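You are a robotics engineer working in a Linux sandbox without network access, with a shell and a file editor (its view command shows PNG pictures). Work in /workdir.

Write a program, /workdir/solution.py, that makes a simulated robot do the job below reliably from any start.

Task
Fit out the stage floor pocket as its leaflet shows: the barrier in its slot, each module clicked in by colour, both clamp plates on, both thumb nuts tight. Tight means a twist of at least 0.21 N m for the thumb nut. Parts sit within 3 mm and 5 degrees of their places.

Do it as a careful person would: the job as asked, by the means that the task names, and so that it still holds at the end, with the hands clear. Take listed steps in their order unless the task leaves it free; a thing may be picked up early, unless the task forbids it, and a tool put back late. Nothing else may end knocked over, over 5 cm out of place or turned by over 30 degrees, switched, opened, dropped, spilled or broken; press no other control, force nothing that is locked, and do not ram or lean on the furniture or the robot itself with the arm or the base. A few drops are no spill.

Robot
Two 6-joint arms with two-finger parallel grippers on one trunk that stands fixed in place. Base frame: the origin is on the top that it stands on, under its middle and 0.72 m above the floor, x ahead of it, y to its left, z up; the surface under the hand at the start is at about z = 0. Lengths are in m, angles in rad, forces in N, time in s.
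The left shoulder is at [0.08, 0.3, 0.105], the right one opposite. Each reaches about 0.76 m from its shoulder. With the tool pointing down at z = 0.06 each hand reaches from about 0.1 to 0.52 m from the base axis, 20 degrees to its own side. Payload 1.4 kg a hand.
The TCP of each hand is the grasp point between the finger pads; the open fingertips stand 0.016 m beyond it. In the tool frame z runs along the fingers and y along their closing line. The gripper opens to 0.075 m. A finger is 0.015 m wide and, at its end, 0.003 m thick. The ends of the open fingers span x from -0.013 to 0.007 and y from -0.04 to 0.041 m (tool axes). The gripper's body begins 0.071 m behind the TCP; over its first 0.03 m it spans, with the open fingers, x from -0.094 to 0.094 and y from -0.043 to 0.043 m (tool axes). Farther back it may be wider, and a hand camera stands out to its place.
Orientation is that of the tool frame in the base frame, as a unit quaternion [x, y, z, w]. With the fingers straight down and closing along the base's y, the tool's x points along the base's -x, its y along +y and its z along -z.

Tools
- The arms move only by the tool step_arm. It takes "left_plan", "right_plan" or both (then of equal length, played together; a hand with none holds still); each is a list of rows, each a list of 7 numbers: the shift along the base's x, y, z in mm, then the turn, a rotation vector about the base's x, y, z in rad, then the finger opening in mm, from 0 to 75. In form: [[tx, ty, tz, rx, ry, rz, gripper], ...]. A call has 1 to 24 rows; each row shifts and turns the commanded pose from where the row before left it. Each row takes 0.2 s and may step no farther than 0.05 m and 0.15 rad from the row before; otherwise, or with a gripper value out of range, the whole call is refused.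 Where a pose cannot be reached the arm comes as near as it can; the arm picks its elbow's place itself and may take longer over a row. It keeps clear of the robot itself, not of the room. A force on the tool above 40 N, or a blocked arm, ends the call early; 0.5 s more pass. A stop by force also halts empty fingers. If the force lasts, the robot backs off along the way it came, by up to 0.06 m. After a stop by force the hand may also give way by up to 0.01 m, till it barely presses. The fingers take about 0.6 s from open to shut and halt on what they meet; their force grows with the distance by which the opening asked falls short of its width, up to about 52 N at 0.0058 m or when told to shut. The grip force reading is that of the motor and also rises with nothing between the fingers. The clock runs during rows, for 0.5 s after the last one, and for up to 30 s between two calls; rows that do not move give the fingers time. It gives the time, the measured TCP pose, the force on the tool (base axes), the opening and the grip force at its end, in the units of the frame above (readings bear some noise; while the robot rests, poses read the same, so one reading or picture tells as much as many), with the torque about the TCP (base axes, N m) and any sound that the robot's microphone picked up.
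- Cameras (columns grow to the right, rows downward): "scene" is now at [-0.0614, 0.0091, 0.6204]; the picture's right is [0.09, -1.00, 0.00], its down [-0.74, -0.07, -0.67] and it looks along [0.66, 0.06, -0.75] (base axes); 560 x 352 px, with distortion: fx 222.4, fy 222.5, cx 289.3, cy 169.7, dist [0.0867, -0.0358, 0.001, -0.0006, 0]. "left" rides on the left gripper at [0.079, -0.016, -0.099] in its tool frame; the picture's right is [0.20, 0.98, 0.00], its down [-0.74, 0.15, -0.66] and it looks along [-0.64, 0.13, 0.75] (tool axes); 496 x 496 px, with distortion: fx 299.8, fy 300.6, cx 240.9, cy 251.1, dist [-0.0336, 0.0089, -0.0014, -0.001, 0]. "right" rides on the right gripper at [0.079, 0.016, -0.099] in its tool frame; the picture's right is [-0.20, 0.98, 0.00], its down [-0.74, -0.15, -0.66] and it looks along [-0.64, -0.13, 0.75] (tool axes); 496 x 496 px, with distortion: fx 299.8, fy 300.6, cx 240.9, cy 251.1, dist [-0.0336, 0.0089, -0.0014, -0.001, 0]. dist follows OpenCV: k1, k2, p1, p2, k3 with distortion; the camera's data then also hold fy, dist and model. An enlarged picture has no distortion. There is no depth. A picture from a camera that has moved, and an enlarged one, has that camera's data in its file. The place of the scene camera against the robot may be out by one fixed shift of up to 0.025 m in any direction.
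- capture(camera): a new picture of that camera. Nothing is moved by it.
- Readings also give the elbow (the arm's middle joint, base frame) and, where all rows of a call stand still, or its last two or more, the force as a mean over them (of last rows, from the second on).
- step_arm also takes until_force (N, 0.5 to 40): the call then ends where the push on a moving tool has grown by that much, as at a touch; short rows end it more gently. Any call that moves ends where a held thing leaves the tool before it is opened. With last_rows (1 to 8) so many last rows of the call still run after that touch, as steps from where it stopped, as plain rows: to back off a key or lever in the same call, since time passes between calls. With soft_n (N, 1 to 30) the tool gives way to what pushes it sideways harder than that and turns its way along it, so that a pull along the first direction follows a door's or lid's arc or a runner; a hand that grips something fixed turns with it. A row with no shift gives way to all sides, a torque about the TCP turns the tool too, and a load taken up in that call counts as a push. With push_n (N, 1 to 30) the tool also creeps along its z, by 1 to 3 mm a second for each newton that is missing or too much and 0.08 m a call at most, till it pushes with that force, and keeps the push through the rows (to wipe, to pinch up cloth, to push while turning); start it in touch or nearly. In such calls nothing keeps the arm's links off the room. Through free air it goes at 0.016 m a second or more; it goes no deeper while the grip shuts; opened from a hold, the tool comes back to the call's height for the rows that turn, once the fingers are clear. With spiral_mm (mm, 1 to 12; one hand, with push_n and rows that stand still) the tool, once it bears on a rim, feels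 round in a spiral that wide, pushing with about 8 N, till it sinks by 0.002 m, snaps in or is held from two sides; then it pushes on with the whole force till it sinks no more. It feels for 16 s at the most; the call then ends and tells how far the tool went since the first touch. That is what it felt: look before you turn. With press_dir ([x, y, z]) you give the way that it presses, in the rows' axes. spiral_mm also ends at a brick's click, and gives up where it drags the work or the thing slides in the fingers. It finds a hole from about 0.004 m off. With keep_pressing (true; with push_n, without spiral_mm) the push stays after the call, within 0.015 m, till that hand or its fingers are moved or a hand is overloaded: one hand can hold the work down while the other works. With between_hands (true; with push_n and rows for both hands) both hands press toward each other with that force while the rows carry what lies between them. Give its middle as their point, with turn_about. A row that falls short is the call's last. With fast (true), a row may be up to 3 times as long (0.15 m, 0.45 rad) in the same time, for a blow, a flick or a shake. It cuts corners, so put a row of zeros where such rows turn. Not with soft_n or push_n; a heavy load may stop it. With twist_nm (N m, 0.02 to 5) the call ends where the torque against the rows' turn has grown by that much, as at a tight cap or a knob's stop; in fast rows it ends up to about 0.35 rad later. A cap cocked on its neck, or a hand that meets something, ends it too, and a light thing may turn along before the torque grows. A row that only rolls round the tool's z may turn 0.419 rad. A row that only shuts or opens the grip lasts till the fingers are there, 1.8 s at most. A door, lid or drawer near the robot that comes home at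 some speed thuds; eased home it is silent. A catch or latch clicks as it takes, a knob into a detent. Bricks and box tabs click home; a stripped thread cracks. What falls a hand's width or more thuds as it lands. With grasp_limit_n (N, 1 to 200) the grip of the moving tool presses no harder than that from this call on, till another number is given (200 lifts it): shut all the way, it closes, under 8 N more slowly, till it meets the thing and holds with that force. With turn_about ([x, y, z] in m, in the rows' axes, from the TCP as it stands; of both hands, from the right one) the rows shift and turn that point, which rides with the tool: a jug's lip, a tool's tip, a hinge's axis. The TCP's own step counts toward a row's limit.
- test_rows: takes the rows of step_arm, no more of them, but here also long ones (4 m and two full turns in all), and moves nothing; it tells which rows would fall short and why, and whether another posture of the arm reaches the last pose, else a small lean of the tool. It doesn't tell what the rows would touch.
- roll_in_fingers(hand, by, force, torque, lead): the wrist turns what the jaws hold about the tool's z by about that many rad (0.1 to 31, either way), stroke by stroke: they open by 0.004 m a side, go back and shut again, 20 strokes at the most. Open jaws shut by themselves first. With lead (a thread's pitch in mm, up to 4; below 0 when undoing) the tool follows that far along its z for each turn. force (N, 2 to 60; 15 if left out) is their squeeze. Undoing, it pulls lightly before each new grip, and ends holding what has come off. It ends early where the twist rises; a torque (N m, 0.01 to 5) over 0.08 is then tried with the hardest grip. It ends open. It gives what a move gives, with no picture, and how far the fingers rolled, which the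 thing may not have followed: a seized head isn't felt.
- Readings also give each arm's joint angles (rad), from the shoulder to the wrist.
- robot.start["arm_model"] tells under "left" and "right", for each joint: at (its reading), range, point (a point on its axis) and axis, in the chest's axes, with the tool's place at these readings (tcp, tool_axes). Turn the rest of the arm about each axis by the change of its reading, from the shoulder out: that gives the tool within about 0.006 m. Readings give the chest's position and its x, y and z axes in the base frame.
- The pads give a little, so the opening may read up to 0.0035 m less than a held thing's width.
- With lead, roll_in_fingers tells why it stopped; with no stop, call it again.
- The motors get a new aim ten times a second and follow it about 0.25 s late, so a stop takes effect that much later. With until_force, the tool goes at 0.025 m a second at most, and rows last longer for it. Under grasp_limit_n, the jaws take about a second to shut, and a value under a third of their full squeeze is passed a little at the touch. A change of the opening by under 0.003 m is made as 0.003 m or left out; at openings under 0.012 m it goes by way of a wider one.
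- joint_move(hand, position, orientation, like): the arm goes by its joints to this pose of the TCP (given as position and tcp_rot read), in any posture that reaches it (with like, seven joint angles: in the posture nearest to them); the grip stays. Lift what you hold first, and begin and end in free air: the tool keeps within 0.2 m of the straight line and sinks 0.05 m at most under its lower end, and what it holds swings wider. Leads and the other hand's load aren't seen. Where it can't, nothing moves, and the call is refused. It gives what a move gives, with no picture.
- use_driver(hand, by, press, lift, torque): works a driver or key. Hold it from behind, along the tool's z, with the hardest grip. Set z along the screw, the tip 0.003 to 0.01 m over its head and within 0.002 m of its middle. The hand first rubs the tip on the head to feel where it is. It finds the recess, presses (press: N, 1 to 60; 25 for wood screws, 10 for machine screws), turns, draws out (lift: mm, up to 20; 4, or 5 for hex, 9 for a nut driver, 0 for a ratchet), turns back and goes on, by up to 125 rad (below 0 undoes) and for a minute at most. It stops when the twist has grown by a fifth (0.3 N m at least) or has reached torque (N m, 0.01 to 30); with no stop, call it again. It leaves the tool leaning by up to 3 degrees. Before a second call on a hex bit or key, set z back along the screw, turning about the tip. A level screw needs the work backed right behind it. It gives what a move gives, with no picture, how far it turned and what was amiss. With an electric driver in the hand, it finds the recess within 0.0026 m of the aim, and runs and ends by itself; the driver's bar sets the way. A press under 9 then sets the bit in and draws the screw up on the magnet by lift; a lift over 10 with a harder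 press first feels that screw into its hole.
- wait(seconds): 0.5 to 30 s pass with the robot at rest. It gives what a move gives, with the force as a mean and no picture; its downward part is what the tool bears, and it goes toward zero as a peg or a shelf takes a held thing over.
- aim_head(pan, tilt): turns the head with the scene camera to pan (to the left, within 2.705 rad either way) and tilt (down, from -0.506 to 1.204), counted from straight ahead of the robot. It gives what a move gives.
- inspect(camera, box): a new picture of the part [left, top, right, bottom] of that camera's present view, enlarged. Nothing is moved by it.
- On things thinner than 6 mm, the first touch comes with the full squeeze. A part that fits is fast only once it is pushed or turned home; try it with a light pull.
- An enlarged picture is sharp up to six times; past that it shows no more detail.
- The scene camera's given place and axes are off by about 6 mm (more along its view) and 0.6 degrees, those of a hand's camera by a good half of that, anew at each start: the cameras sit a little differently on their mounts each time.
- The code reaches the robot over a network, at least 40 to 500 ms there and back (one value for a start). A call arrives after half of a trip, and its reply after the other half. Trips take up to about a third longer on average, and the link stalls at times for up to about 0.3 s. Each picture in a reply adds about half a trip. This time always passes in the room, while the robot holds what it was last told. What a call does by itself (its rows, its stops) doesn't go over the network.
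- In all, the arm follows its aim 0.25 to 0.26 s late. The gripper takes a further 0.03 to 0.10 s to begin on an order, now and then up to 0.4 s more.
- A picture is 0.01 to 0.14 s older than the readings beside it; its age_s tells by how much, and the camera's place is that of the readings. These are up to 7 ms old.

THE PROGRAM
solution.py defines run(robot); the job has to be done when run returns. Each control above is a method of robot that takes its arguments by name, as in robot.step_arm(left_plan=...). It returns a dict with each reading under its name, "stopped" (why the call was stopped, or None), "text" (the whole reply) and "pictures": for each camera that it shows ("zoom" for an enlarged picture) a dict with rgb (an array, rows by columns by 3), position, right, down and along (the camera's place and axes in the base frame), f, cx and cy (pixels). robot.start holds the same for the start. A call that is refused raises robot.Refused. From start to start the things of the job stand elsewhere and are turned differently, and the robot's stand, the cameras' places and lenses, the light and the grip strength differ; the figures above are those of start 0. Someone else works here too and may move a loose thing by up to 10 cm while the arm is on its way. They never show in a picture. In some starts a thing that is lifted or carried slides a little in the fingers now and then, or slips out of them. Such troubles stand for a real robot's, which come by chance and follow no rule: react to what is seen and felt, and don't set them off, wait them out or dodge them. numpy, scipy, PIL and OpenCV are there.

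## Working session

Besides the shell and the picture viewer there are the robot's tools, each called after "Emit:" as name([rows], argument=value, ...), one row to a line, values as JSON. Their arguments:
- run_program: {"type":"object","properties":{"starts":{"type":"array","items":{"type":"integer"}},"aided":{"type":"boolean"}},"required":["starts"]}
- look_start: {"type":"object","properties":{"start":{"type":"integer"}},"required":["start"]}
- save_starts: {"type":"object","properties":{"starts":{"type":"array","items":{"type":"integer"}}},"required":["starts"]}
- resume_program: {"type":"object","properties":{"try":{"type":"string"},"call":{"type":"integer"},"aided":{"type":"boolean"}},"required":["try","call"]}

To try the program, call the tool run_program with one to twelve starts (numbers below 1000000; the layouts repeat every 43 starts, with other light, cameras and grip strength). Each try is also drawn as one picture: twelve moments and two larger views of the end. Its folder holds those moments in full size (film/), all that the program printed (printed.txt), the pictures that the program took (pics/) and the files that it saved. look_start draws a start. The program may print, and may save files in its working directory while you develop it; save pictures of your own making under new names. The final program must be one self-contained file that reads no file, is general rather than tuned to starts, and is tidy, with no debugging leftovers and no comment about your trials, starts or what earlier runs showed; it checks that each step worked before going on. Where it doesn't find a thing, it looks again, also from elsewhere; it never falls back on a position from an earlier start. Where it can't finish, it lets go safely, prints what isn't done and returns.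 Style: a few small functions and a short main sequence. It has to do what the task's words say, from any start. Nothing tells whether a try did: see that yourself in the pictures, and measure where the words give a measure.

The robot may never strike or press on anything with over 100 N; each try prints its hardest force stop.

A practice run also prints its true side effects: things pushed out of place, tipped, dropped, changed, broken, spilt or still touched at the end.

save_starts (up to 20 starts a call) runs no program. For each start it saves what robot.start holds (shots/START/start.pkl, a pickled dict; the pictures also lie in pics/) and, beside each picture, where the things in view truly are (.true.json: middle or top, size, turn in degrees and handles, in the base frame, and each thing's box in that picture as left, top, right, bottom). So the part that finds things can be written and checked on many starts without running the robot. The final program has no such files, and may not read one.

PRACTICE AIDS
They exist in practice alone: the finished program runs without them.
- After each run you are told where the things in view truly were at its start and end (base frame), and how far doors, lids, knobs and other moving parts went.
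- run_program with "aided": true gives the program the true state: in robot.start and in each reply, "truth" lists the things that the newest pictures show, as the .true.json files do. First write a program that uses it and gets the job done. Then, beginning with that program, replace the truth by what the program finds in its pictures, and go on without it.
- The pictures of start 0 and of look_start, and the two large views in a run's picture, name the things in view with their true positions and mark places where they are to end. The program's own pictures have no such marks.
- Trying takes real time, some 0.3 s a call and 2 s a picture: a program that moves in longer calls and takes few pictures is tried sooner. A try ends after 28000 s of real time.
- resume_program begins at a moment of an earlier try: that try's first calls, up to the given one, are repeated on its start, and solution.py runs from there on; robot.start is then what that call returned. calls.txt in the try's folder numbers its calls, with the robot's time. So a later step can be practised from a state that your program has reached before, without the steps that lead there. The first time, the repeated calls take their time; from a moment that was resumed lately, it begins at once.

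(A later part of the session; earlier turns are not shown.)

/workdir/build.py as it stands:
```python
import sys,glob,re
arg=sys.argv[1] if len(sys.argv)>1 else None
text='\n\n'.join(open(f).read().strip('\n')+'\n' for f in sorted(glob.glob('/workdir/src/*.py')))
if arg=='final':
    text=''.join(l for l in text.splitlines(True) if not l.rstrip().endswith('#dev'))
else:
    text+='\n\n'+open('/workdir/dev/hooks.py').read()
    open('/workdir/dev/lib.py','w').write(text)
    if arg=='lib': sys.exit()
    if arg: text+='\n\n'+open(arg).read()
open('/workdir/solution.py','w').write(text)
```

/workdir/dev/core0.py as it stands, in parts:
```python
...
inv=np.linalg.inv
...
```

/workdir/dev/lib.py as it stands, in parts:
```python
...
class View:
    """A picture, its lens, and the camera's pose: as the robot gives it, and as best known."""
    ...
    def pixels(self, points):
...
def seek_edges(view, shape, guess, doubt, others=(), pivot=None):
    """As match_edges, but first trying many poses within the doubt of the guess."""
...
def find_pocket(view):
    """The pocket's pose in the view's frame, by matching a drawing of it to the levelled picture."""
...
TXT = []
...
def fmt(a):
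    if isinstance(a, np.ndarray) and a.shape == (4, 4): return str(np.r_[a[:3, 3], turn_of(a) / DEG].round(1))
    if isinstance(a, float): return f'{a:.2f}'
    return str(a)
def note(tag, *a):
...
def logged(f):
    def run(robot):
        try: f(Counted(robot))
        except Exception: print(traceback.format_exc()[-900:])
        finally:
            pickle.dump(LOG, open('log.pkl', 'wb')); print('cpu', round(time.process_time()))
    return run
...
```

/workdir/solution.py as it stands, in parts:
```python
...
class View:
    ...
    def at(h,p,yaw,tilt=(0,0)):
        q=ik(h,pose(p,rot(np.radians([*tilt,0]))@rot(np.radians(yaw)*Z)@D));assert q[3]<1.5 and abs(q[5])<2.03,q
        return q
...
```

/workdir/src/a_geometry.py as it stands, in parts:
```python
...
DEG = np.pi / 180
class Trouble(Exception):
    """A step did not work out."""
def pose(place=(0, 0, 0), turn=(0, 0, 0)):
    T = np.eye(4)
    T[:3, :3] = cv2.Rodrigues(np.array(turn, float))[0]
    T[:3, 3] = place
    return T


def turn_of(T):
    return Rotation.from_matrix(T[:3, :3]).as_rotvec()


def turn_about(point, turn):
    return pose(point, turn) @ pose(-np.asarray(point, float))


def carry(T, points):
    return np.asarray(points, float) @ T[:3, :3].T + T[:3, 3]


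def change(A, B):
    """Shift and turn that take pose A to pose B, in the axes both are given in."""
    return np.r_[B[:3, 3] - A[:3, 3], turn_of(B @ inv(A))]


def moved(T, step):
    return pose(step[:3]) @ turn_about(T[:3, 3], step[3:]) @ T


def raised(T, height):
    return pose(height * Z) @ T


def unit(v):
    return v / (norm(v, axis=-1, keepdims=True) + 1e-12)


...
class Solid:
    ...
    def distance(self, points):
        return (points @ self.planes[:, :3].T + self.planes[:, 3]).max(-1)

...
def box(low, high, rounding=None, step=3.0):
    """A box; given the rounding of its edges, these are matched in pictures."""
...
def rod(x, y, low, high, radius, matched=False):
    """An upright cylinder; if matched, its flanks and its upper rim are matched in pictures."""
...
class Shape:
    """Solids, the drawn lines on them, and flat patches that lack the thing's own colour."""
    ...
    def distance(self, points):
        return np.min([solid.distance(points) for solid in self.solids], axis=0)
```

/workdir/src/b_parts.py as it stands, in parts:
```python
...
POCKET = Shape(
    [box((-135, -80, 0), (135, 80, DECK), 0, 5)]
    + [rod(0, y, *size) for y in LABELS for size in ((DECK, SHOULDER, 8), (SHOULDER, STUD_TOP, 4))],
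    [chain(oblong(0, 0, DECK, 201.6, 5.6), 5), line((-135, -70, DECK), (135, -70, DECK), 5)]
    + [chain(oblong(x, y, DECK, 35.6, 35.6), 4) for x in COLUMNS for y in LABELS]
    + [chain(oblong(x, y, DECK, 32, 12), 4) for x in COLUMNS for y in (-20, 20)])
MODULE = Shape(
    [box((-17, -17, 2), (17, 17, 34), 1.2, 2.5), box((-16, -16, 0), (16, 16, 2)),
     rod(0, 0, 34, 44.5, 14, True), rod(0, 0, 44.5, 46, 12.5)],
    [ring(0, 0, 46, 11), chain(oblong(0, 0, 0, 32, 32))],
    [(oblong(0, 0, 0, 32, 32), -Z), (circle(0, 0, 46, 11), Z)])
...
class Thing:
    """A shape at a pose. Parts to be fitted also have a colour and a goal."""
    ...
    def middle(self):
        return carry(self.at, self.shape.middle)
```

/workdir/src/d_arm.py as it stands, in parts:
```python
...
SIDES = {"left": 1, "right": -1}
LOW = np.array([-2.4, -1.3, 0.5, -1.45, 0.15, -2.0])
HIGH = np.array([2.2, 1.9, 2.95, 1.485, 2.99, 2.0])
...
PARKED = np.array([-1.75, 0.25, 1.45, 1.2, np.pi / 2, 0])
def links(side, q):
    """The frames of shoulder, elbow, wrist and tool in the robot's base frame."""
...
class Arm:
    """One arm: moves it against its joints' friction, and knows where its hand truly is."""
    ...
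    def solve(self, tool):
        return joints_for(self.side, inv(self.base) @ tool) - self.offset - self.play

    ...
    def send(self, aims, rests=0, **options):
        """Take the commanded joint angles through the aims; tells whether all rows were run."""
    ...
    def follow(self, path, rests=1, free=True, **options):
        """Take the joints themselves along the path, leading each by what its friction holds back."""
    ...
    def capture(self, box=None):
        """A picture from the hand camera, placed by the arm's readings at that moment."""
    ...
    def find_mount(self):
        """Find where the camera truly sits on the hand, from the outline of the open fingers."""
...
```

```bash
cd /workdir && cat src/a_geometry.py src/b_parts.py
```

```text
"""Fit out the stage floor pocket: barrier, eight modules, two clamp plates, two thumb nuts.

Lengths are in mm. Poses are 4 x 4 matrices in the pocket's frame unless said otherwise: its origin
is on the table under the pocket's middle, x runs along it to the right, y away from the yellow edge.
The head camera maps the parts; the hand cameras guide every grip and every fit.
"""
import itertools

import cv2
import numpy as np
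from numpy.linalg import inv, norm
from scipy.spatial import ConvexHull
from scipy.spatial.transform import Rotation

# ---------------------------------------------------------------- geometry

X, Y, Z = np.eye(3)
DEG = np.pi / 180


class Trouble(Exception):
    """A step did not work out."""


def pose(place=(0, 0, 0), turn=(0, 0, 0)):
    T = np.eye(4)
    T[:3, :3] = cv2.Rodrigues(np.array(turn, float))[0]
    T[:3, 3] = place
    return T


def turn_of(T):
    return Rotation.from_matrix(T[:3, :3]).as_rotvec()


def turn_about(point, turn):
    return pose(point, turn) @ pose(-np.asarray(point, float))


def carry(T, points):
    return np.asarray(points, float) @ T[:3, :3].T + T[:3, 3]


def change(A, B):
    """Shift and turn that take pose A to pose B, in the axes both are given in."""
    return np.r_[B[:3, 3] - A[:3, 3], turn_of(B @ inv(A))]


def moved(T, step):
    return pose(step[:3]) @ turn_about(T[:3, 3], step[3:]) @ T


def raised(T, height):
    return pose(height * Z) @ T


def unit(v):
    return v / (norm(v, axis=-1, keepdims=True) + 1e-12)


def dot(a, b):
    return (a * b).sum(-1)


class Solid:
    """The convex hull of some corners, which may also offer edges for the cameras to match."""

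    def __init__(self, corners, edges=None):
        self.corners = np.array(corners, float)
        self.planes = np.unique(ConvexHull(self.corners).equations.round(5), axis=0)
        self.edges = edges

    def distance(self, points):
        return (points @ self.planes[:, :3].T + self.planes[:, 3]).max(-1)

    def hides(self, eye, points, shrink):
        start = self.planes[:, :3] @ eye + self.planes[:, 3] + shrink
        rate = (points - eye) @ self.planes[:, :3].T + 1e-9
        cut = -start / rate
        return np.where(rate < 0, cut, 0).max(1) < np.where(rate > 0, cut, 1).min(1).clip(max=1)

    def probes(self, step=9):
        """Points on the edges and diagonals, for testing against other solids."""
        pairs = itertools.combinations(self.corners, 2)
        points = np.vstack([np.linspace(a, b, int(norm(a - b) / step) + 2) for a, b in pairs])
        points = points[self.distance(points) > -0.1]
        return points[np.unique((points / (step / 2)).round(), axis=0, return_index=True)[1]]


def line(a, b, step=3.0):
    """Edge samples from a to b, as rows of a point and a direction."""
    a, b = np.array(a, float), np.array(b, float)
    count = max(int(norm(b - a) / step), 1)
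    share = (np.arange(count) + 0.5) / count
    return np.c_[a + share[:, None] * (b - a), np.tile(unit(b - a), (count, 1))]


def chain(points, step=3.0):
    return np.vstack([line(a, b, step) for a, b in zip(points, points[1:])])


def circle(x, y, z, radius, count=24):
    angle = np.linspace(0, 2 * np.pi, count + 1)
    return np.c_[x + radius * np.cos(angle), y + radius * np.sin(angle), np.full(count + 1, z)]


def ring(x, y, z, radius, count=24):
    return chain(circle(x, y, z, radius / np.cos(np.pi / count), count), 99)


def oblong(x, y, z, width, depth):
    signs = (-1, -1), (1, -1), (1, 1), (-1, 1), (-1, -1)
    return np.array([(x + a * width / 2, y + b * depth / 2, z) for a, b in signs])


def box(low, high, rounding=None, step=3.0):
    """A box; given the rounding of its edges, these are matched in pictures."""
    middle, half = np.add(high, low) / 2, np.subtract(high, low) / 2

    def edges(eye):
        found = []
        for along, first, second in (X, Y, Z), (Y, Z, X), (Z, X, Y):
            for a, b in itertools.product((first, -first), (second, -second)):
                spine = middle + (a + b) * (half - rounding)
                fronts = [(eye - spine) @ face > 0 for face in (a, b)]
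                if any(fronts):
                    out = unit(a + b if all(fronts) else np.cross(along, eye - spine))
                    at = spine + rounding * out * np.sign(out @ (a + b))
                    found.append(line(at - along * (half - rounding), at + along * (half - rounding), step))
        return np.vstack(found) if found else np.zeros((0, 6))

    return Solid(list(itertools.product(*zip(low, high))), None if rounding is None else edges)


def rod(x, y, low, high, radius, matched=False):
    """An upright cylinder; if matched, its flanks and its upper rim are matched in pictures."""
    def edges(eye):
        toward = np.r_[eye[:2] - (x, y), 0]
        near = min(radius / (norm(toward) + 1e-9), 1)
        sides = [radius * (near * unit(toward) + s * np.sqrt(1 - near ** 2) * np.cross(Z, unit(toward)))
                 for s in (-1, 1)]
        flanks = [line(side + (x, y, low), side + (x, y, high), 2) for side in sides]
        return np.vstack(flanks + [ring(x, y, high, radius)])

    corners = [circle(x, y, z, radius, 12)[1:] for z in (low, high)]
    return Solid(np.vstack(corners), edges if matched else None)


class Shape:
    """Solids, the drawn lines on them, and flat patches that lack the thing's own colour."""

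    def __init__(self, solids, marks=(), patches=()):
        self.solids, self.marks, self.patches = solids, list(marks), patches
        self.corners = np.vstack([solid.corners for solid in solids])
        self.middle = (self.corners.min(0) + self.corners.max(0)) / 2
        self.radius = norm(self.corners - self.middle, axis=1).max()

    def hides(self, eye, points, shrink=0.6):
        return np.any([solid.hides(eye, points, shrink) for solid in self.solids], axis=0)

    def edges(self, eye):
        found = np.vstack(self.marks + [solid.edges(eye) for solid in self.solids if solid.edges])
        return found[~self.hides(eye, found[:, :3])]

    def distance(self, points):
        return np.min([solid.distance(points) for solid in self.solids], axis=0)
# ---------------------------------------------------------------- the parts and the robot's shape

DECK, SHOULDER, STUD_TOP, ROW = 40, 56, 86, 46
COLUMNS = -98, -42, 42, 98
LABELS = {ROW: ("orange", "white", "white", "orange"), -ROW: ("red", "blue", "yellow", "green")}


def star(z, lobe=15.5, dip=12.3):
    angle = np.linspace(0, 2 * np.pi, 61)
    radius = (lobe + dip) / 2 + (lobe - dip) / 2 * np.cos(6 * angle)
    return np.c_[radius * np.cos(angle), radius * np.sin(angle), np.full(61, z)]


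POCKET = Shape(
    [box((-135, -80, 0), (135, 80, DECK), 0, 5)]
    + [rod(0, y, *size) for y in LABELS for size in ((DECK, SHOULDER, 8), (SHOULDER, STUD_TOP, 4))],
    [chain(oblong(0, 0, DECK, 201.6, 5.6), 5), line((-135, -70, DECK), (135, -70, DECK), 5)]
    + [chain(oblong(x, y, DECK, 35.6, 35.6), 4) for x in COLUMNS for y in LABELS]
    + [chain(oblong(x, y, DECK, 32, 12), 4) for x in COLUMNS for y in (-20, 20)])
MODULE = Shape(
    [box((-17, -17, 2), (17, 17, 34), 1.2, 2.5), box((-16, -16, 0), (16, 16, 2)),
     rod(0, 0, 34, 44.5, 14, True), rod(0, 0, 44.5, 46, 12.5)],
    [ring(0, 0, 46, 11), chain(oblong(0, 0, 0, 32, 32))],
    [(oblong(0, 0, 0, 32, 32), -Z), (circle(0, 0, 46, 11), Z)])
BARRIER = Shape([box((-100, -2, 0), (100, 2, 42), 0)])
PLATE = Shape([box((-125, -24, 0), (125, 24, 7), 0, 4)],
              [ring(x, 0, 7, 15) for x in COLUMNS] + [ring(0, 0, 7, 4.75, 12)],
              [(circle(x, 0, 7, 14), Z) for x in COLUMNS])
NUT = Shape([rod(0, 0, 0, 18, 14.5)], [chain(star(18), 99), ring(0, 0, 18, 5, 16)], [(circle(0, 0, 18, 5), Z)])
BLOCK = Shape([box((-60, -20, -6), (60, 20, 14))])
BATTENS = Shape([box((x - 8, -30, -16), (x + 8, 30, 0)) for x in (-72, 72)])

# A finger in the tool's axes, y counted outward from the jaw: its outline, and slices through it.
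FINGER_OUTLINE = ((-49.8, 3.2, -32), (-27.6, 1.4, -8), (-7.3, 1, 16), (4.7, 1, 16), (4.7, 3.8, 16),
                  (5.1, 8.5, -12), (5.3, 23.3, -48))
FINGER_SLICES = ((16, -8, 7, 4), (-12, -31, 7, 9), (-48, -66, 7, 24), (-71, -90, 7, 32))
PALM = [box((-94, -45, -98), (10, 45, -71)), rod(-44, 0, -170, -98, 32)]
POST = Shape([rod(-25, 0, 0, 25, 60), rod(-35, 0, 25, 700, 35)])


def hand_shape(side, gap):
    """Fingers, palm and camera in the tool's frame."""
    fingers = [Solid([(x, s * (gap / 2 + y), z) for z, back, front, thick in pair
                      for x in (back, front) for y in (0, thick)])
               for s in (-1, 1) for pair in zip(FINGER_SLICES, FINGER_SLICES[1:])]
    camera = box((64, -16 * side - 14, -120), (97, -16 * side + 14, -86))
    return Shape(fingers + PALM + [camera])


class Thing:
    """A shape at a pose. Parts to be fitted also have a colour and a goal."""

    def __init__(self, shape, at=None, colour=None):
        self.shape, self.at, self.colour = shape, at, colour
        self.seated = False

    def middle(self):
        return carry(self.at, self.shape.middle)
```

```bash
cd /workdir && cat src/c_vision.py src/d_arm.py dev/hooks.py
```

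```text
# ---------------------------------------------------------------- pictures

class View:
    """A picture, its lens, and the camera's pose: as the robot gives it, and as best known."""

    def __init__(self, picture):
        axes = np.array([picture["right"], picture["down"], picture["along"]]).T
        self.given = pose(np.array(picture["position"]) * 1000, turn_of(axes))
        self.at = self.given
        self.focal = np.array([picture["f"], picture.get("fy", picture["f"])])
        self.centre = np.array([picture["cx"], picture["cy"]])
        self.distortion = np.array(picture.get("dist", np.zeros(5)), float)
        self.rgb = cv2.GaussianBlur(picture["rgb"].astype(np.float32), (0, 0), 0.7)
        self.size = np.array(self.rgb.shape[1::-1])

    def pixels(self, points):
        local = carry(inv(self.at), points)
        flat = np.clip(local[..., :2] / np.maximum(local[..., 2:], 1), -1.5, 1.5)
        x, y = flat[..., 0], flat[..., 1]
        k1, k2, p1, p2, k3 = self.distortion
        r = x * x + y * y
        bent = x * k + 2 * p1 * x * y + p2 * (r + 2 * x * x), y * k + 2 * p2 * x * y + p1 * (r + 2 * y * y)
        return np.stack(bent, -1) * self.focal + self.centre

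    def on_level(self, pixel, height):
        """The point at that height which the pixel shows."""
        flat = (np.reshape(pixel, (1, 1, 2)) - self.centre) / self.focal
        ray = self.at[:3, :3] @ np.r_[cv2.undistortPoints(flat, np.eye(3), self.distortion).ravel(), 1]
        return self.at[:3, 3] + ray * (height - self.at[2, 3]) / min(ray[2], -0.05)

    def within(self, pixels, margin=3):
        return ((pixels > margin) & (pixels < self.size - 1 - margin)).all(-1)

    def scale(self, point):
        """Pixels to the millimetre at that point."""
        return self.focal[0] / max(carry(inv(self.at), point)[2], 30)


def sample(image, pixels):
    pixels = pixels.astype(np.float32)
    return cv2.remap(image, pixels[..., 0], pixels[..., 1], cv2.INTER_LINEAR, borderMode=cv2.BORDER_REPLICATE)


def hidden(view, points, things, shrink=-0.8):
    mask = np.zeros(len(points), bool)
    for thing in things:
        back = inv(thing.at)
        mask |= thing.shape.hides(carry(back, view.at[:3, 3]), carry(back, points), shrink)
    return mask


def shown_edges(view, shape, at, others):
    """The shape's edge samples that should show: points, pixels, and directions across them."""
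    edges = shape.edges(carry(inv(at), view.at[:3, 3]))
    points, ahead = carry(at, edges[:, :3]), carry(at, edges[:, :3] + 0.2 * edges[:, 3:])
    pixels = view.pixels(points)
    along = unit(view.pixels(ahead) - pixels)
    keep = view.within(pixels) & (carry(inv(view.at), points)[:, 2] > 15)
    keep[keep] = ~hidden(view, points[keep], others)
    return points[keep], pixels[keep], along[keep] @ np.array([[0, 1], [-1, 0]])


def steps_across(view, pixels, across, reach):
    """Where, and how strongly, the colour steps within reach across each edge sample."""
    offsets = np.arange(-reach - 1, reach + 1.1, 0.5)
    track = pixels[:, None] + offsets[:, None] * across[:, None]
    along = across[:, None] @ np.array([[0, 1], [-1, 0]])
    profile = sum(sample(view.rgb, track + k * along) for k in (-1.2, 0, 1.2)) / 3
    slope = norm(profile[:, 2:] - profile[:, :-2], axis=2)
    before, here, after = slope[:, :-2], slope[:, 1:-1], slope[:, 2:]
    strength = here / np.sqrt(profile[:, 2:-2].mean(2) + 20)
    place = offsets[2:-2] + 0.25 * (before - after) / np.minimum(before - 2 * here + after, -1e-6)
    return place, np.where((here > before) & (here >= after), np.clip(strength - 0.25, 0, 1), 0)


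class Match:
    """A pose fitted to a picture, the share of edge samples that bear it out, and their number."""

    def __init__(self, at, support=0.0, count=0):
        self.at, self.support, self.count = at, support, count


def match_edges(view, shape, guess, doubt, others=(), reach=6, start=None, pivot=None):
    """Fit a pose to the picture's edges. Doubt is the guess's spread: three shifts, three turns."""
    pivot = carry(guess, shape.middle) if pivot is None else pivot
    doubt = np.asarray(doubt, float)
    doubt = np.diag(doubt) if doubt.ndim == 1 else doubt
    prior = inv(doubt @ doubt.T)
    at = guess if start is None else start
    while True:
        points, pixels, across = shown_edges(view, shape, at, others)
        if len(points) < 12:
            return Match(guess)
        place, strength = steps_across(view, pixels, across, reach)
        centre = carry(at @ inv(guess), pivot)
        rate = np.stack([dot(view.pixels(points + 0.1 * axis) - pixels, across) / 0.1 for axis in (X, Y, Z)], 1)
        rate = np.c_[rate, np.cross(points - centre, rate)]
        strayed = np.r_[centre - pivot, turn_of(at @ inv(guess))]
        step, rows = np.zeros(6), np.arange(len(points))
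        for width in reach / 2, reach / 3, reach / 4:
            weights = strength * np.exp(-0.5 * ((place - (rate @ step)[:, None]) / width) ** 2)
            best = weights.argmax(1)
            weight, wanted = weights[rows, best], place[rows, best]
            weighted = rate.T * weight / max(width, 1) ** 2
            step = np.linalg.solve(weighted @ rate + prior, weighted @ wanted - prior @ strayed)
        at = pose(step[:3]) @ turn_about(centre, step[3:]) @ at
        if reach <= 2:
            near = np.abs(wanted - rate @ step) < 1
            return Match(at, np.mean(near * np.minimum(4 * strength[rows, best], 1)), len(points))
        reach = max(round(reach * 0.7), 2)


def seek_edges(view, shape, guess, doubt, others=(), pivot=None):
    """As match_edges, but first trying many poses within the doubt of the guess."""
    pivot = carry(guess, shape.middle) if pivot is None else pivot
    doubt = np.asarray(doubt, float)
    doubt = np.diag(doubt) if doubt.ndim == 1 else doubt
    points, _, across = shown_edges(view, shape, guess, others)
    if len(points) < 12:
        return Match(guess)
    chance = np.random.default_rng(0)
    some = chance.permutation(len(points))[:250]
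    sector = np.round(np.arctan2(across[some, 1], across[some, 0]) / np.pi * 8).astype(int) % 8
    tone = np.sqrt(view.rgb + 4)
    dx, dy = cv2.Sobel(tone, -1, 1, 0) / 8, cv2.Sobel(tone, -1, 0, 1) / 8
    slopes = np.minimum([norm(dx * np.cos(a) + dy * np.sin(a), axis=2)
                         for a in np.arange(8, dtype=np.float32) * np.pi / 8], 0.8)
    slopes = np.maximum(slopes - 0.7 * np.roll(slopes, 4, 0) - 0.04, 0)
    trials = chance.normal(size=(2500, 6)) @ doubt.T
    for blur, spread in (4, 0.35), (3, 0.2), (2.5, 0.1), (1.5, 0):
        maps = np.array([cv2.GaussianBlur(slope, (0, 0), blur) for slope in slopes])
        turns = Rotation.from_rotvec(trials[:, 3:]).as_matrix().transpose(0, 2, 1)
        pixels = view.pixels((points[some] - pivot) @ turns + pivot + trials[:, None, :3])
        column, row = np.clip(pixels.round(), 0, view.size - 1).astype(int).transpose(2, 0, 1)
        score = (maps[sector, row, column] * view.within(pixels)).mean(1)
        best = trials[np.argsort(-score)[:12]]
        trials = np.vstack([best, np.repeat(best, 70, 0) + spread * chance.normal(size=(840, 6)) @ doubt.T])
    start = pose(best[0, :3]) @ turn_about(pivot, best[0, 3:]) @ guess
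    return match_edges(view, shape, guess, 2 * doubt, others, 4, start, pivot)


def find_pocket(view):
    """The pocket's pose in the view's frame, by matching a drawing of it to the levelled picture."""
    cell, size = 4, 100
    grid = np.stack(np.meshgrid(np.arange(0, 900, cell), np.arange(-700, 700, cell), [DECK], indexing="ij"), -1)
    level = sample(cv2.GaussianBlur(view.rgb, (0, 0), 0.6), view.pixels(grid[:, :, 0]))
    paints = {"orange": (235, 120, 50), "white": (240, 240, 240), "red": (200, 50, 45),
              "blue": (50, 90, 190), "yellow": (235, 205, 60), "green": (50, 145, 75)}
    drawing = [((0, 0, 270, 160), (150, 150, 150)), ((0, -75, 270, 10), paints["yellow"]), ((0, 0, 200, 5), (40,) * 3)]
    for y, colours in LABELS.items():
        for x, colour in zip(COLUMNS, colours):
            drawing += [((x, y, 36, 36), (55,) * 3), ((x, np.sign(y) * 20, 32, 12), paints[colour])]
    contrast = np.array([[0.33, 0.8, 0.5], [0.33, -0.8, 0.5], [0.33, 0, -1]], np.float32)
    found = []
    for yaw in np.arange(0, 360, 4) * DEG:
        template = np.full((size, size, 3), (190, 155, 105), np.uint8)
        for (x, y, width, depth), paint in drawing:
            corners = carry(pose(turn=yaw * Z), oblong(x, y, 0, width, depth))[:, 1::-1] / cell + size // 2
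            cv2.fillConvexPoly(template, (corners * 16).astype(np.int32), paint, cv2.LINE_8, 4)
        fine = [cv2.GaussianBlur(a, (0, 0), 1) - cv2.GaussianBlur(a, (0, 0), 6)
                for a in (level @ contrast, template.astype(np.float32) @ contrast)]
        _, score, _, (column, row) = cv2.minMaxLoc(cv2.matchTemplate(*fine, cv2.TM_CCOEFF_NORMED))
        found.append((score, yaw, *grid[row + size // 2, column + size // 2, 0, :2]))
    score, yaw, x, y = max(found)
    return Match(pose((x, y, 0), yaw * Z), score)
# ---------------------------------------------------------------- the arms

SIDES = {"left": 1, "right": -1}
LOW = np.array([-2.4, -1.3, 0.5, -1.45, 0.15, -2.0])
HIGH = np.array([2.2, 1.9, 2.95, 1.485, 2.99, 2.0])
FRICTION = np.array([0.42, 1.1, 1.05, 1.0, 0.95, 1.05]) * DEG
PARKED = np.array([-1.75, 0.25, 1.45, 1.2, np.pi / 2, 0])


def links(side, q):
    """The frames of shoulder, elbow, wrist and tool in the robot's base frame."""
    shoulder = pose((60, 300 * side, 0), -side * q[0] * Z) @ pose((20, 0, 105), q[1] * Y)
    elbow = shoulder @ pose((0, 0, 264), (q[2] - np.pi / 2) * Y)
    wrist = elbow @ pose((245, 0, 60), q[3] * Y)
    flange = wrist @ pose((74, 0, 0), side * (q[4] - np.pi / 2) * Z) @ pose((166.4, 0, 0), -side * q[5] * X)
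    return shoulder, elbow, wrist, flange @ pose((0, 0, -44), np.pi / 2 * Y)


def joints_for(side, T):
    """The joint angles for one or many tool poses in the base frame, whatever the joints' limits."""
    x, y, z, place = (T[..., :3, k] for k in range(4))
    wrist = place - 44 * x - 166.4 * z - (60, 300 * side, 105)
    yaw = np.arctan2(wrist[..., 1], wrist[..., 0])
    out = np.stack([np.cos(yaw), np.sin(yaw), 0 * yaw], -1)
    pitch = np.arctan2(-z[..., 2], dot(z, out))
    up = out * np.sin(pitch)[..., None] + Z * np.cos(pitch)[..., None]
    far, high = dot(wrist, out) - 20 - 74 * np.cos(pitch), wrist[..., 2] + 74 * np.sin(pitch)
    forearm = np.hypot(245, 60)
    bend = np.arccos(np.clip((far ** 2 + high ** 2 - 264 ** 2 - forearm ** 2) / (2 * 264 * forearm), -1, 1))
    shoulder = np.arctan2(far, high) - np.arctan2(forearm * np.sin(bend), 264 + forearm * np.cos(bend))
    elbow = bend + np.arctan2(60, 245)
    lean = np.arcsin(np.clip(dot(z, np.cross(Z, out)), -1, 1))
    return np.stack([-side * yaw, shoulder, elbow, pitch - shoulder - elbow + np.pi / 2,
                     np.pi / 2 + side * lean, -side * np.arctan2(dot(y, up), -dot(x, up))], -1)


class Arm:
    """One arm: moves it against its joints' friction, and knows where its hand truly is."""

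    def __init__(self, robot, name):
        self.robot, self.name, self.side = robot, name, SIDES[name]
        self.base = np.eye(4)
        self.offset, self.play, self.lead = np.zeros((3, 6))
        self.opening, self.held, self.grasp = 75, None, None
        self.read(robot.start)
        self.given_mount = inv(self.as_read(self.q)) @ View(robot.start["pictures"][name]).given
        self.mount = self.given_mount

    def as_read(self, q):
        return links(self.side, q)[-1]

    def tool(self, q=None):
        return self.base @ self.as_read((self.q if q is None else q) + self.offset + self.play)

    def solve(self, tool):
        return joints_for(self.side, inv(self.base) @ tool) - self.offset - self.play

    def read(self, reply):
        q = np.delete(reply[self.name + "_joint angles"], 2)
        place = self.as_read(q)[:3, 3]
        rate = np.array([self.as_read(q + 1e-4 * e)[:3, 3] - place for e in np.eye(6)]).T / 1e-4
        miss = np.array(reply[self.name + "_position"]) * 1000 - place
        self.q = q + rate.T @ np.linalg.solve(rate @ rate.T + 1e4 * np.eye(3), miss)
        self.gap = reply[self.name + "_finger_gap"] * 1000
        self.force = self.base[:3, :3] @ reply[self.name + "_contact_force"]
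        self.moment = self.base[:3, :3] @ reply[self.name + "_moment"]
        self.reply = reply

    def send(self, aims, rests=0, **options):
        """Take the commanded joint angles through the aims; tells whether all rows were run."""
        rows, aim, start = [], self.q + self.lead, self.q
        pace = 2.2 if options.get("fast") else 1
        for goal in aims:
            step = change(self.as_read(aim), self.as_read(goal))
            count = int(max(norm(step[:3]) / 40, norm(step[3:]) / 0.13, np.abs(goal - aim).max() / 0.13) / pace) + 1
            poses = [self.as_read(q) for q in np.linspace(aim, goal, count + 1)]
            rows += [change(a, b) for a, b in zip(poses, poses[1:])]
            aim = goal
        rows = [[*map(float, row), float(self.opening)] for row in rows + [np.zeros(6)] * rests]
        for first in range(0, len(rows), 24):
            self.read(self.robot.step_arm(**{self.name + "_plan": rows[first:first + 24]}, **options))
            note("call", self, start, aim, len(rows), options)  #dev
            if self.reply["stopped"] or any("reach" in key for key in self.reply):
                self.lead = np.zeros(6)
                return False
        self.lead = aim - self.q
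        return True

    def follow(self, path, rests=1, free=True, **options):
        """Take the joints themselves along the path, leading each by what its friction holds back."""
        q, aim, aims = self.q.copy(), self.q + self.lead, []
        for goal in path:
            moving = np.abs(goal - q) > 0.04 * DEG
            aim = np.where(moving, goal + np.sign(goal - q) * FRICTION, aim)
            q = np.where(moving, goal, q)
            aims.append(aim)
        done = self.send(aims, rests, **options)
        if free:
            self.lead = np.clip(self.lead, -FRICTION, FRICTION)
        return done

    def capture(self, box=None):
        """A picture from the hand camera, placed by the arm's readings at that moment."""
        reply = self.robot.inspect(camera=self.name, box=box) if box else self.robot.capture(camera=self.name)
        view = View(reply["pictures"]["zoom" if box else self.name])
        q = joints_for(self.side, view.given @ inv(self.given_mount))
        self.lead, self.q = self.lead + self.q - q, q
        view.at = self.tool() @ self.mount
        note("view", self, reply)  #dev
        return view

    def find_mount(self):
        """Find where the camera truly sits on the hand, from the outline of the open fingers."""
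        view = self.capture()
        view.at = self.given_mount
        outline = [chain((np.add(FINGER_OUTLINE, (0, self.gap / 2, 0)) * (1, s, 1)), 2) for s in (-1, 1)]
        doubt = np.kron(np.eye(2), view.at[:3, :3]) * (2.5, 2.5, 4.5, 0.003, 0.003, 0.003)
        found = seek_edges(view, Shape(PALM, outline), np.eye(4), doubt, pivot=view.at[:3, 3])
        note("mount", self.name, found.support, change(self.given_mount, inv(found.at) @ self.given_mount))  #dev
        if found.support > 0.6:
            self.mount = inv(found.at) @ self.given_mount
        return found.support > 0.6
import pickle, time, traceback
np.set_printoptions(precision=2, suppress=True, linewidth=170)
LOG = []
TXT = []
STATE = {'t': 0.0, 'n': 0, 'pic': None}
def fmt(a):
    if isinstance(a, np.ndarray) and a.shape == (4, 4): return str(np.r_[a[:3, 3], turn_of(a) / DEG].round(1))
    if isinstance(a, float): return f'{a:.2f}'
    return str(a)
def note(tag, *a):
    if tag == 'call':
        arm, start, aim, n, options = a
        r = arm.reply
        LOG.append(('call', arm.name, start.copy(), np.array(aim), arm.q.copy(), n, options, r['text'], r.get('truth')))
        odd = [l for l in r['text'].split('\n') if not l.startswith(('time', 'left_', 'right_', 'chest', 'head', 'left joints', 'right joints', 'truth'))]
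        if odd or r['stopped']: note('reply', arm.name, r['stopped'], odd)
    elif tag == 'view':
        arm, reply = a
        LOG.append(('view', arm.name, STATE['n'], dict(q=arm.q.copy(), lead=arm.lead.copy(), gap=arm.gap, tool=arm.tool(), mount=arm.mount, base=arm.base, grasp=arm.grasp), reply.get('truth')))
    elif tag == 'data':
        LOG.append(('data', STATE['n']) + a)
    else:
        TXT.append(f"{STATE['n']:4d} {STATE['t']:6.1f} {tag} " + ' '.join(fmt(x) for x in a))
        with open('notes.txt', 'a') as f: f.write(TXT[-1] + '\n')
class Counted:
    def __init__(self, robot): self.r = robot; self.start = robot.start; self.Refused = robot.Refused
    def __getattr__(self, name):
        def call(**kw):
            r = getattr(self.r, name)(**kw)
            STATE['n'] += 1; STATE['t'] = r.get('time', STATE['t']); STATE['truth'] = r.get('truth') or STATE.get('truth')
            return r
        return call
def logged(f):
    def run(robot):
        try: f(Counted(robot))
        except Exception: print(traceback.format_exc()[-900:])
        finally:
            pickle.dump(LOG, open('log.pkl', 'wb')); print('cpu', round(time.process_time()))
    return run
def load_pic(folder, n):
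    import glob, json
    f = glob.glob(f'{folder}/pics/{n:03d}_*.png')[0]
    p = json.load(open(f[:-3] + 'json')); p['rgb'] = cv2.imread(f)[:, :, ::-1].copy()
    return p
def draw(view, shape, at, others=(), col=(0, 255, 0), im=None, k=2):
    if im is None: im = cv2.resize(view.rgb.clip(0, 255).astype(np.uint8), None, fx=k, fy=k, interpolation=cv2.INTER_CUBIC)
    for p in shown_edges(view, shape, at, others)[1]:
        cv2.circle(im, tuple(np.round(((p + .5) * k - .5) * 16).astype(int)), 14, col, -1, cv2.LINE_AA, 4)
    return im
if 'run' in globals(): run = logged(run)
```

View /workdir/start0/pics/000_scene.png

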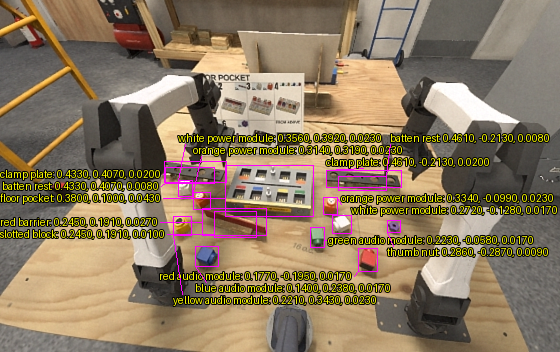

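```bash
cd /workdir && ls runs runs/006_start0 shots/0 shots/0/pics && cat shots/0/pics/000_scene.true.json | head -60; cat dev/t8.py; cat mont.py
```

```text
runs:
002_start1
003_start0
004_start0
005_start0
005_start2
005_start4
006_start0

runs/006_start0:
calls.txt
film
film.png
log.pkl
pics
printed.txt
solution.py

shots/0:
pics
start.pkl

shots/0/pics:
000_left.json
000_left.png
000_left.true.json
000_right.json
000_right.png
000_right.true.json
000_scene.json
000_scene.png
000_scene.true.json
{"time_s": 0.0, "things": [{"name": "red barrier", "centre": [0.245, 0.191, 0.027], "size": [0.2, 0.004, 0.042], "yaw": -102.0, "tilt": 0, "foot_top_z": [0.006, 0.048], "box": [202, 208, 266, 235]}, {"name": "clamp plate", "centre": [0.433, 0.407, 0.02], "size": [0.25, 0.048, 0.007], "yaw": -95.0, "tilt": 0, "foot_top_z": [0.016, 0.023], "box": [164, 161, 226, 182]}, {"name": "clamp plate", "centre": [0.461, -0.213, 0.02], "size": [0.25, 0.048, 0.007], "yaw": -90.0, "tilt": 0, "foot_top_z": [0.016, 0.023], "box": [326, 170, 401, 187]}, {"name": "red audio module", "centre": [0.177, -0.195, 0.017], "size": [0.034, 0.034, 0.046], "yaw": -16.0, "tilt": 90, "foot_top_z": [0.0, 0.034], "box": [358, 248, 377, 271]}, {"name": "blue audio module", "centre": [0.14, 0.238, 0.017], "size": [0.034, 0.034, 0.046], "yaw": -103.0, "tilt": 90, "foot_top_z": [0.0, 0.034], "box": [195, 246, 218, 266]}, {"name": "yellow audio module", "centre": [0.221, 0.343, 0.023], "size": [0.034, 0.034, 0.046], "yaw": -49.0, "tilt": 0, "foot_top_z": [0.0, 0.046], "box": [173, 216, 191, 235]}, {"name": "green audio module", "centre": [0.223, -0.058, 0.017], "size": [0.034, 0.034, 0.046], "yaw": -171.0, "tilt": 90, "foot_top_z": [0.0, 0.034], "box": [310, 227, 324, 247]}, {"name": "orange power module", "centre":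 [0.314, 0.319, 0.023], "size": [0.034, 0.034, 0.046], "yaw": -128.0, "tilt": 0, "foot_top_z": [0.0, 0.046], "box": [193, 192, 210, 209]}, {"name": "white power module", "centre": [0.272, -0.128, 0.017], "size": [0.034, 0.034, 0.046], "yaw": 121.0, "tilt": 90, "foot_top_z": [0.0, 0.034], "box": [332, 215, 351, 233]}, {"name": "white power module", "centre": [0.356, 0.392, 0.023], "size": [0.034, 0.034, 0.046], "yaw": -74.0, "tilt": 0, "foot_top_z": [0.0, 0.046], "box": [178, 180, 192, 196]}, {"name": "orange power module", "centre": [0.334, -0.099, 0.023], "size": [0.034, 0.034, 0.046], "yaw": -100.0, "tilt": 0, "foot_top_z": [0.0, 0.046], "box": [323, 197, 337, 214]}, {"name": "thumb nut", "centre": [0.286, -0.287, 0.009], "size": [0.031, 0.031, 0.018], "yaw": -169.0, "tilt": 0, "foot_top_z": [0.0, 0.018], "box": [387, 220, 400, 232]}, {"name": "batten rest", "centre": [0.461, -0.213, 0.008], "size": [0.16, 0.06, 0.016], "yaw": -90.0, "tilt": 0, "foot_top_z": [0.0, 0.016], "box": [338, 176, 386, 190]}, {"name": "batten rest", "centre": [0.433, 0.407, 0.008], "size": [0.16, 0.06, 0.016], "yaw": -95.0, "tilt": 0, "foot_top_z": [0.0, 0.016], "box": [165, 167, 214, 183]}, {"name": "slotted block", "centre": [0.245, 0.191, 0.01], "size": [0.12, 0.04, 0.02], "yaw": -102.0, "tilt": 0, "foot_top_z": [0.0, 0.02], "box": [214, 211, 256, 237]}, {"name": "floor pocket", "centre": [0.38, 0.1, 0.043], "size": [0.27, 0.16, 0.086], "yaw": -90.0, "tilt": 0, "foot_top_z": [0.0, 0.086], "box": [225, 165, 313, 216]}]}import sys;sys.path[:0]=['dev','.']
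from lib import *
import json,glob
for s in range(20):
    S=pickle.load(open(f'shots/{s}/start.pkl','rb'))
    v=View(S['pictures']['scene']);t=time.time();m=find_pocket(v);t=time.time()-t
    m2=seek_edges(v,POCKET,m.at,[4,4,8,.01,.01,.03])
    class R:
        start=S
        def capture(self,camera): return S
    out=[]
    for h in SIDES:
        a=Arm(R(),h);TXT.clear();a.find_mount();out.append(TXT[-1][17:])
    print(s,round(m.support,2),fmt(m2.at),round(m2.support,2),round(t,1),*out)
import sys
from PIL import Image
def mont(files,out,cols=2,scale=1.0):
    ims=[Image.open(f).convert('RGB') if isinstance(f,str) else Image.fromarray(f) for f in files]
    ims=[i.resize((int(i.width*scale),int(i.height*scale)),Image.LANCZOS) for i in ims]
    w=max(i.width for i in ims);h=max(i.height for i in ims)
    rows=(len(ims)+cols-1)//cols
    M=Image.new('RGB',(w*cols,h*rows))
    for k,i in enumerate(ims): M.paste(i,((k%cols)*w,(k//cols)*h))
    M.save(out)
if __name__=='__main__':
    mont(sys.argv[4:],sys.argv[1],int(sys.argv[2]),float(sys.argv[3]))
```

```bash
cd /workdir && python3 - <<'E'
import re
p='src/a_geometry.py'; s=open(p).read()
s=s.replace('''import itertools

''','''import functools
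import itertools

''')
s=s.replace('''    def distance(self, points):
        return np.min([solid.distance(points) for solid in self.solids], axis=0)
''','''    def distance(self, points):
        return np.min([solid.distance(points) for solid in self.solids], axis=0)

    @functools.cached_property
    def probes(self):
        return np.vstack([solid.probes(max(9, self.radius / 14)) for solid in self.solids])
''')
s=s.replace('''    def probes(self, step=9):''','''    def probes(self, step):''')
open(p,'w').write(s)
p='src/b_parts.py'; s=open(p).read()
s=s.replace('''def hand_shape(side, gap):
    """Fingers, palm and camera in the tool's frame."""''','''@functools.lru_cache(None)
def hand_shape(side, gap):
    """Fingers, palm and camera in the tool's frame."""''')
s=s.replace('''rod(-44, 0, -170, -98, 32)]
POST = Shape([rod(-25, 0, 0, 25, 60), rod(-35, 0, 25, 700, 35)])
''','''rod(-44, 0, -200, -98, 34)]
POST = Shape([rod(-25, 0, 0, 25, 60), rod(-35, 0, 25, 400, 35)])
ARM_FOOT = Shape([box((-40, -100, 0), (40, 100, 22)), rod(0, 0, 22, 140, 50)])
UPPER_ARM = Shape([rod(0, 0, -30, 300, 42)])
''')
s+='''

def gap_between(first, second, enough=30):
    """How far two things are apart, up to that much; below zero where they overlap."""
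    for a, b in (first, second), (second, first):
        points = carry(inv(b.at) @ a.at, a.shape.probes)
        near = ((points > b.shape.corners.min(0) - enough) & (points < b.shape.corners.max(0) + enough)).all(1)
        if near.any():
            enough = max(min(enough, b.shape.distance(points[near]).min()), -5)
    return enough
'''
open(p,'w').write(s)
E
cat > src/e_cell.py <<'E'
# ---------------------------------------------------------------- finding the way

def clearance(arm, q, things, gap=None, grasp=None, enough=30):
    """The least distance from the hand, and from what it holds, to the things, the robot and the table."""
    tool = arm.tool(q)
    bodies = [Thing(hand_shape(arm.side, round(arm.opening if gap is None else gap)), tool)]
    if arm.held:
        bodies.append(Thing(arm.held.shape, tool @ arm.grasp))
    upper_arm = Thing(UPPER_ARM, arm.base @ links(arm.side, q + arm.offset)[0])
    for body in bodies:
        enough = min(enough, carry(body.at, body.shape.corners)[:, 2].min())
        for thing in things + arm.fixtures() + [upper_arm]:
            if norm(body.middle() - thing.middle()) < body.shape.radius + thing.shape.radius + enough:
                enough = min(enough, gap_between(body, thing, max(enough, 1)))
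    return enough


def straight(arm, start, end, step=8):
    """Joint angles along a straight move of the tool."""
    whole = change(start, end)
    count = int(max(norm(whole[:3]), 150 * norm(whole[3:])) / step) + 1
    return [arm.reach(moved(start, whole * share)) for share in np.arange(1, count + 1) / count]


def route(arm, goal, things):
    """A way for the joints to the goal: up, across and down, as low as is safe."""
    here, there = arm.tool(), arm.tool(goal)
    found = []
    for height in 0, 90, 120, 150, 180, 220, 270:
        over = [raised(T, max(height - T[2, 3], 0)) for T in (here, there)]
        up = straight(arm, here, over[0], 15)
        down = straight(arm, there, over[1], 15)[-2::-1] + [goal]
        top = arm.reach(over[1]) if len(down) > 1 else goal
        across = list(np.linspace(up[-1], top, int(np.abs(top - up[-1]).max() / 0.1) + 2))
        room = min(clearance(arm, q, things) for q in across)
        found.append((room, -height, up + across[1:] + down))
        if room >= 20:
            break
    note("route", arm.name, found[-1][0], found[-1][1])  #dev
    room, _, path = max(found, key=lambda way: way[:2])
    if room < 3:
        raise Trouble("no free way")
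    return path


def travel(arm, goal, things):
    path = route(arm, goal, things)
    arm.play = np.zeros(6)
    if not arm.follow(path):
        raise Trouble("the arm was stopped on its way")


def pointing_down(place, bearing):
    """The tool's pose with the fingers straight down and the camera on that side."""
    return pose(place, bearing * Z) @ pose(turn=np.pi * X)
E
python3 - <<'E'
p='/workdir/src/d_arm.py'; s=open(p).read()
s=s.replace('''    def read(self, reply):''','''    def reach(self, tool):
        """As solve, but where the wrist's range ends the tool leans outward about its TCP."""
        axis = unit(np.cross(tool[:3, 3] - carry(self.base, (60, 300 * self.side, 0)), Z))
        for lean in np.arange(0, 70, 1.5) * DEG:
            q = self.solve(turn_about(tool[:3, 3], lean * axis) @ tool)
            if q[3] <= HIGH[3] and q[2] >= LOW[2]:
                break
        return np.clip(q, LOW, HIGH)

    def fixtures(self):
        feet = [Thing(ARM_FOOT, self.base @ pose((60, 300 * side, 0))) for side in SIDES.values()]
        return feet + [Thing(POST, self.base)]

    def read(self, reply):''')
s=s.replace('''    def send(self, aims, rests=0, **options):''','''    def send(self, aims, rests=0, **options):''')
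open(p,'w').write(s)
E
cat > dev/survey.py <<'E'
def truth_things(T, W):
    out=[]
    for t in T:
        n=t['name']; c=np.array(t['centre'])*1000
        out.append((n, carry(W,c), t))
    return out
def myrun(robot):
    arms=[Arm(robot,n) for n in SIDES]
    v=View(robot.start['pictures']['scene']); m=find_pocket(v); m=seek_edges(v,POCKET,m.at,[4,4,8,.01,.01,.03])
    P=pose((*m.at[:2,3],0),turn_of(m.at)[2]*Z); W=inv(P)
    for a in arms: a.base=W; a.find_mount()
    robot.aim_head(pan=float(np.arctan2(P[1,3],P[0,3]+60)*0.6),tilt=1.05)
    things=[Thing(POCKET,np.eye(4))]
    for a in arms: travel(a,PARKED,things)
    r=robot.capture(camera='scene'); note('data','scene',r.get('truth'),P)
    T=r['truth']
    v=View(r['pictures']['scene']); v.at=W@v.given
    pts=v.pixels(carry(W,[t['centre'] for t in T if 'leaflet' not in t['name']] and np.array([t['centre'] for t in T])*1000))
    note('px',pts.min(0),pts.max(0))
    for top in (60,175):
        for left in (40,200,360):
            robot.inspect(camera='scene',box=[left,top,left+184,top+115]); note('data','tile')
    for a in arms:
        B=carry(W,(60,300*a.side,0)); b=np.arctan2(B[1],B[0])
        for db,h,back in ((0,150,90),(-1.0,170,60),(1.0,140,60)):
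            d=np.array([np.cos(b+db),np.sin(b+db),0]); d0=unit(B*[1,1,0])
            q=a.reach(pointing_down(d*back+d0*30+h*Z,b+db))
            travel(a,q,things); a.capture(); note('data','pocketview',a.name,q)
        mine=[t for t in T if ('module' in t['name'] or 'nut' in t['name'] or t['name'] in('clamp plate','red barrier')) and (carry(W,np.array(t['centre'])*1000)[0]*a.side<0)]
        for t in mine:
            c=carry(W,np.array(t['centre'])*1000); d=B-c
            if not 170<norm(d[:2])<520: continue
            q=a.reach(pointing_down((c[0],c[1],c[2]+85),np.arctan2(d[1],d[0])+np.random.default_rng(int(abs(c[0]))).uniform(-1.2,1.2)))
            try: travel(a,q,things)
            except Trouble as e: note('trouble',e); continue
            a.capture(); note('data','hover',a.name,q,t)
        travel(a,PARKED,things)
run=logged(myrun)
E
python3 build.py dev/survey.py && python3 - <<'E'
import sys;sys.path[:0]=['/workdir/dev']
from lib import *
S=pickle.load(open('/workdir/shots/0/start.pkl','rb'))
class R: start=S
a=Arm(R(),'left'); a.base=inv(pose((380,100,0),-np.pi/2*Z))
print(fmt(links(1,PARKED)[-1]), len(hand_shape(1,75).probes), len(POCKET.probes), len(MODULE.probes))
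t=time.time(); p=route(a,PARKED,[Thing(POCKET,np.eye(4))]); print(time.time()-t,len(p),TXT)
E
```

```text
[  -2.5  645.2  144.8 -130.8  109.2   15.9] 1442 500 237
0.01112055778503418 20 ['   0    0.0 route left 30 0']
```

```bash
cd /workdir && python3 mont.py pics/m.png 4 0.8 $(for i in 0 1 2 3 4 5 6 7 8 9 10 11 12 13 14 15; do echo shots/$i/pics/000_scene.png; done) && python3 - <<'E'
import sys;sys.path[:0]=['/workdir/dev']
from lib import *
for q in ([-1.75,0,1.7,1.45,np.pi/2,0],[-1.75,-.1,1.75,1.45,np.pi/2,0],[-1.65,.1,1.7,1.35,np.pi/2,0],[-1.65,0,1.75,1.4,np.pi/2,0]): print(fmt(links(1,np.array(q))[-1]))
E
```

```text
[  20.   521.1  156.9  137.9 -115.2    0.6]
[  22.8  505.3  166.1 -137.   114.4    2.8]
[  40.   551.8  130.4  132.  -121.9    0.6]
[  42.1  525.   144.3  132.  -121.9    0.6]
```

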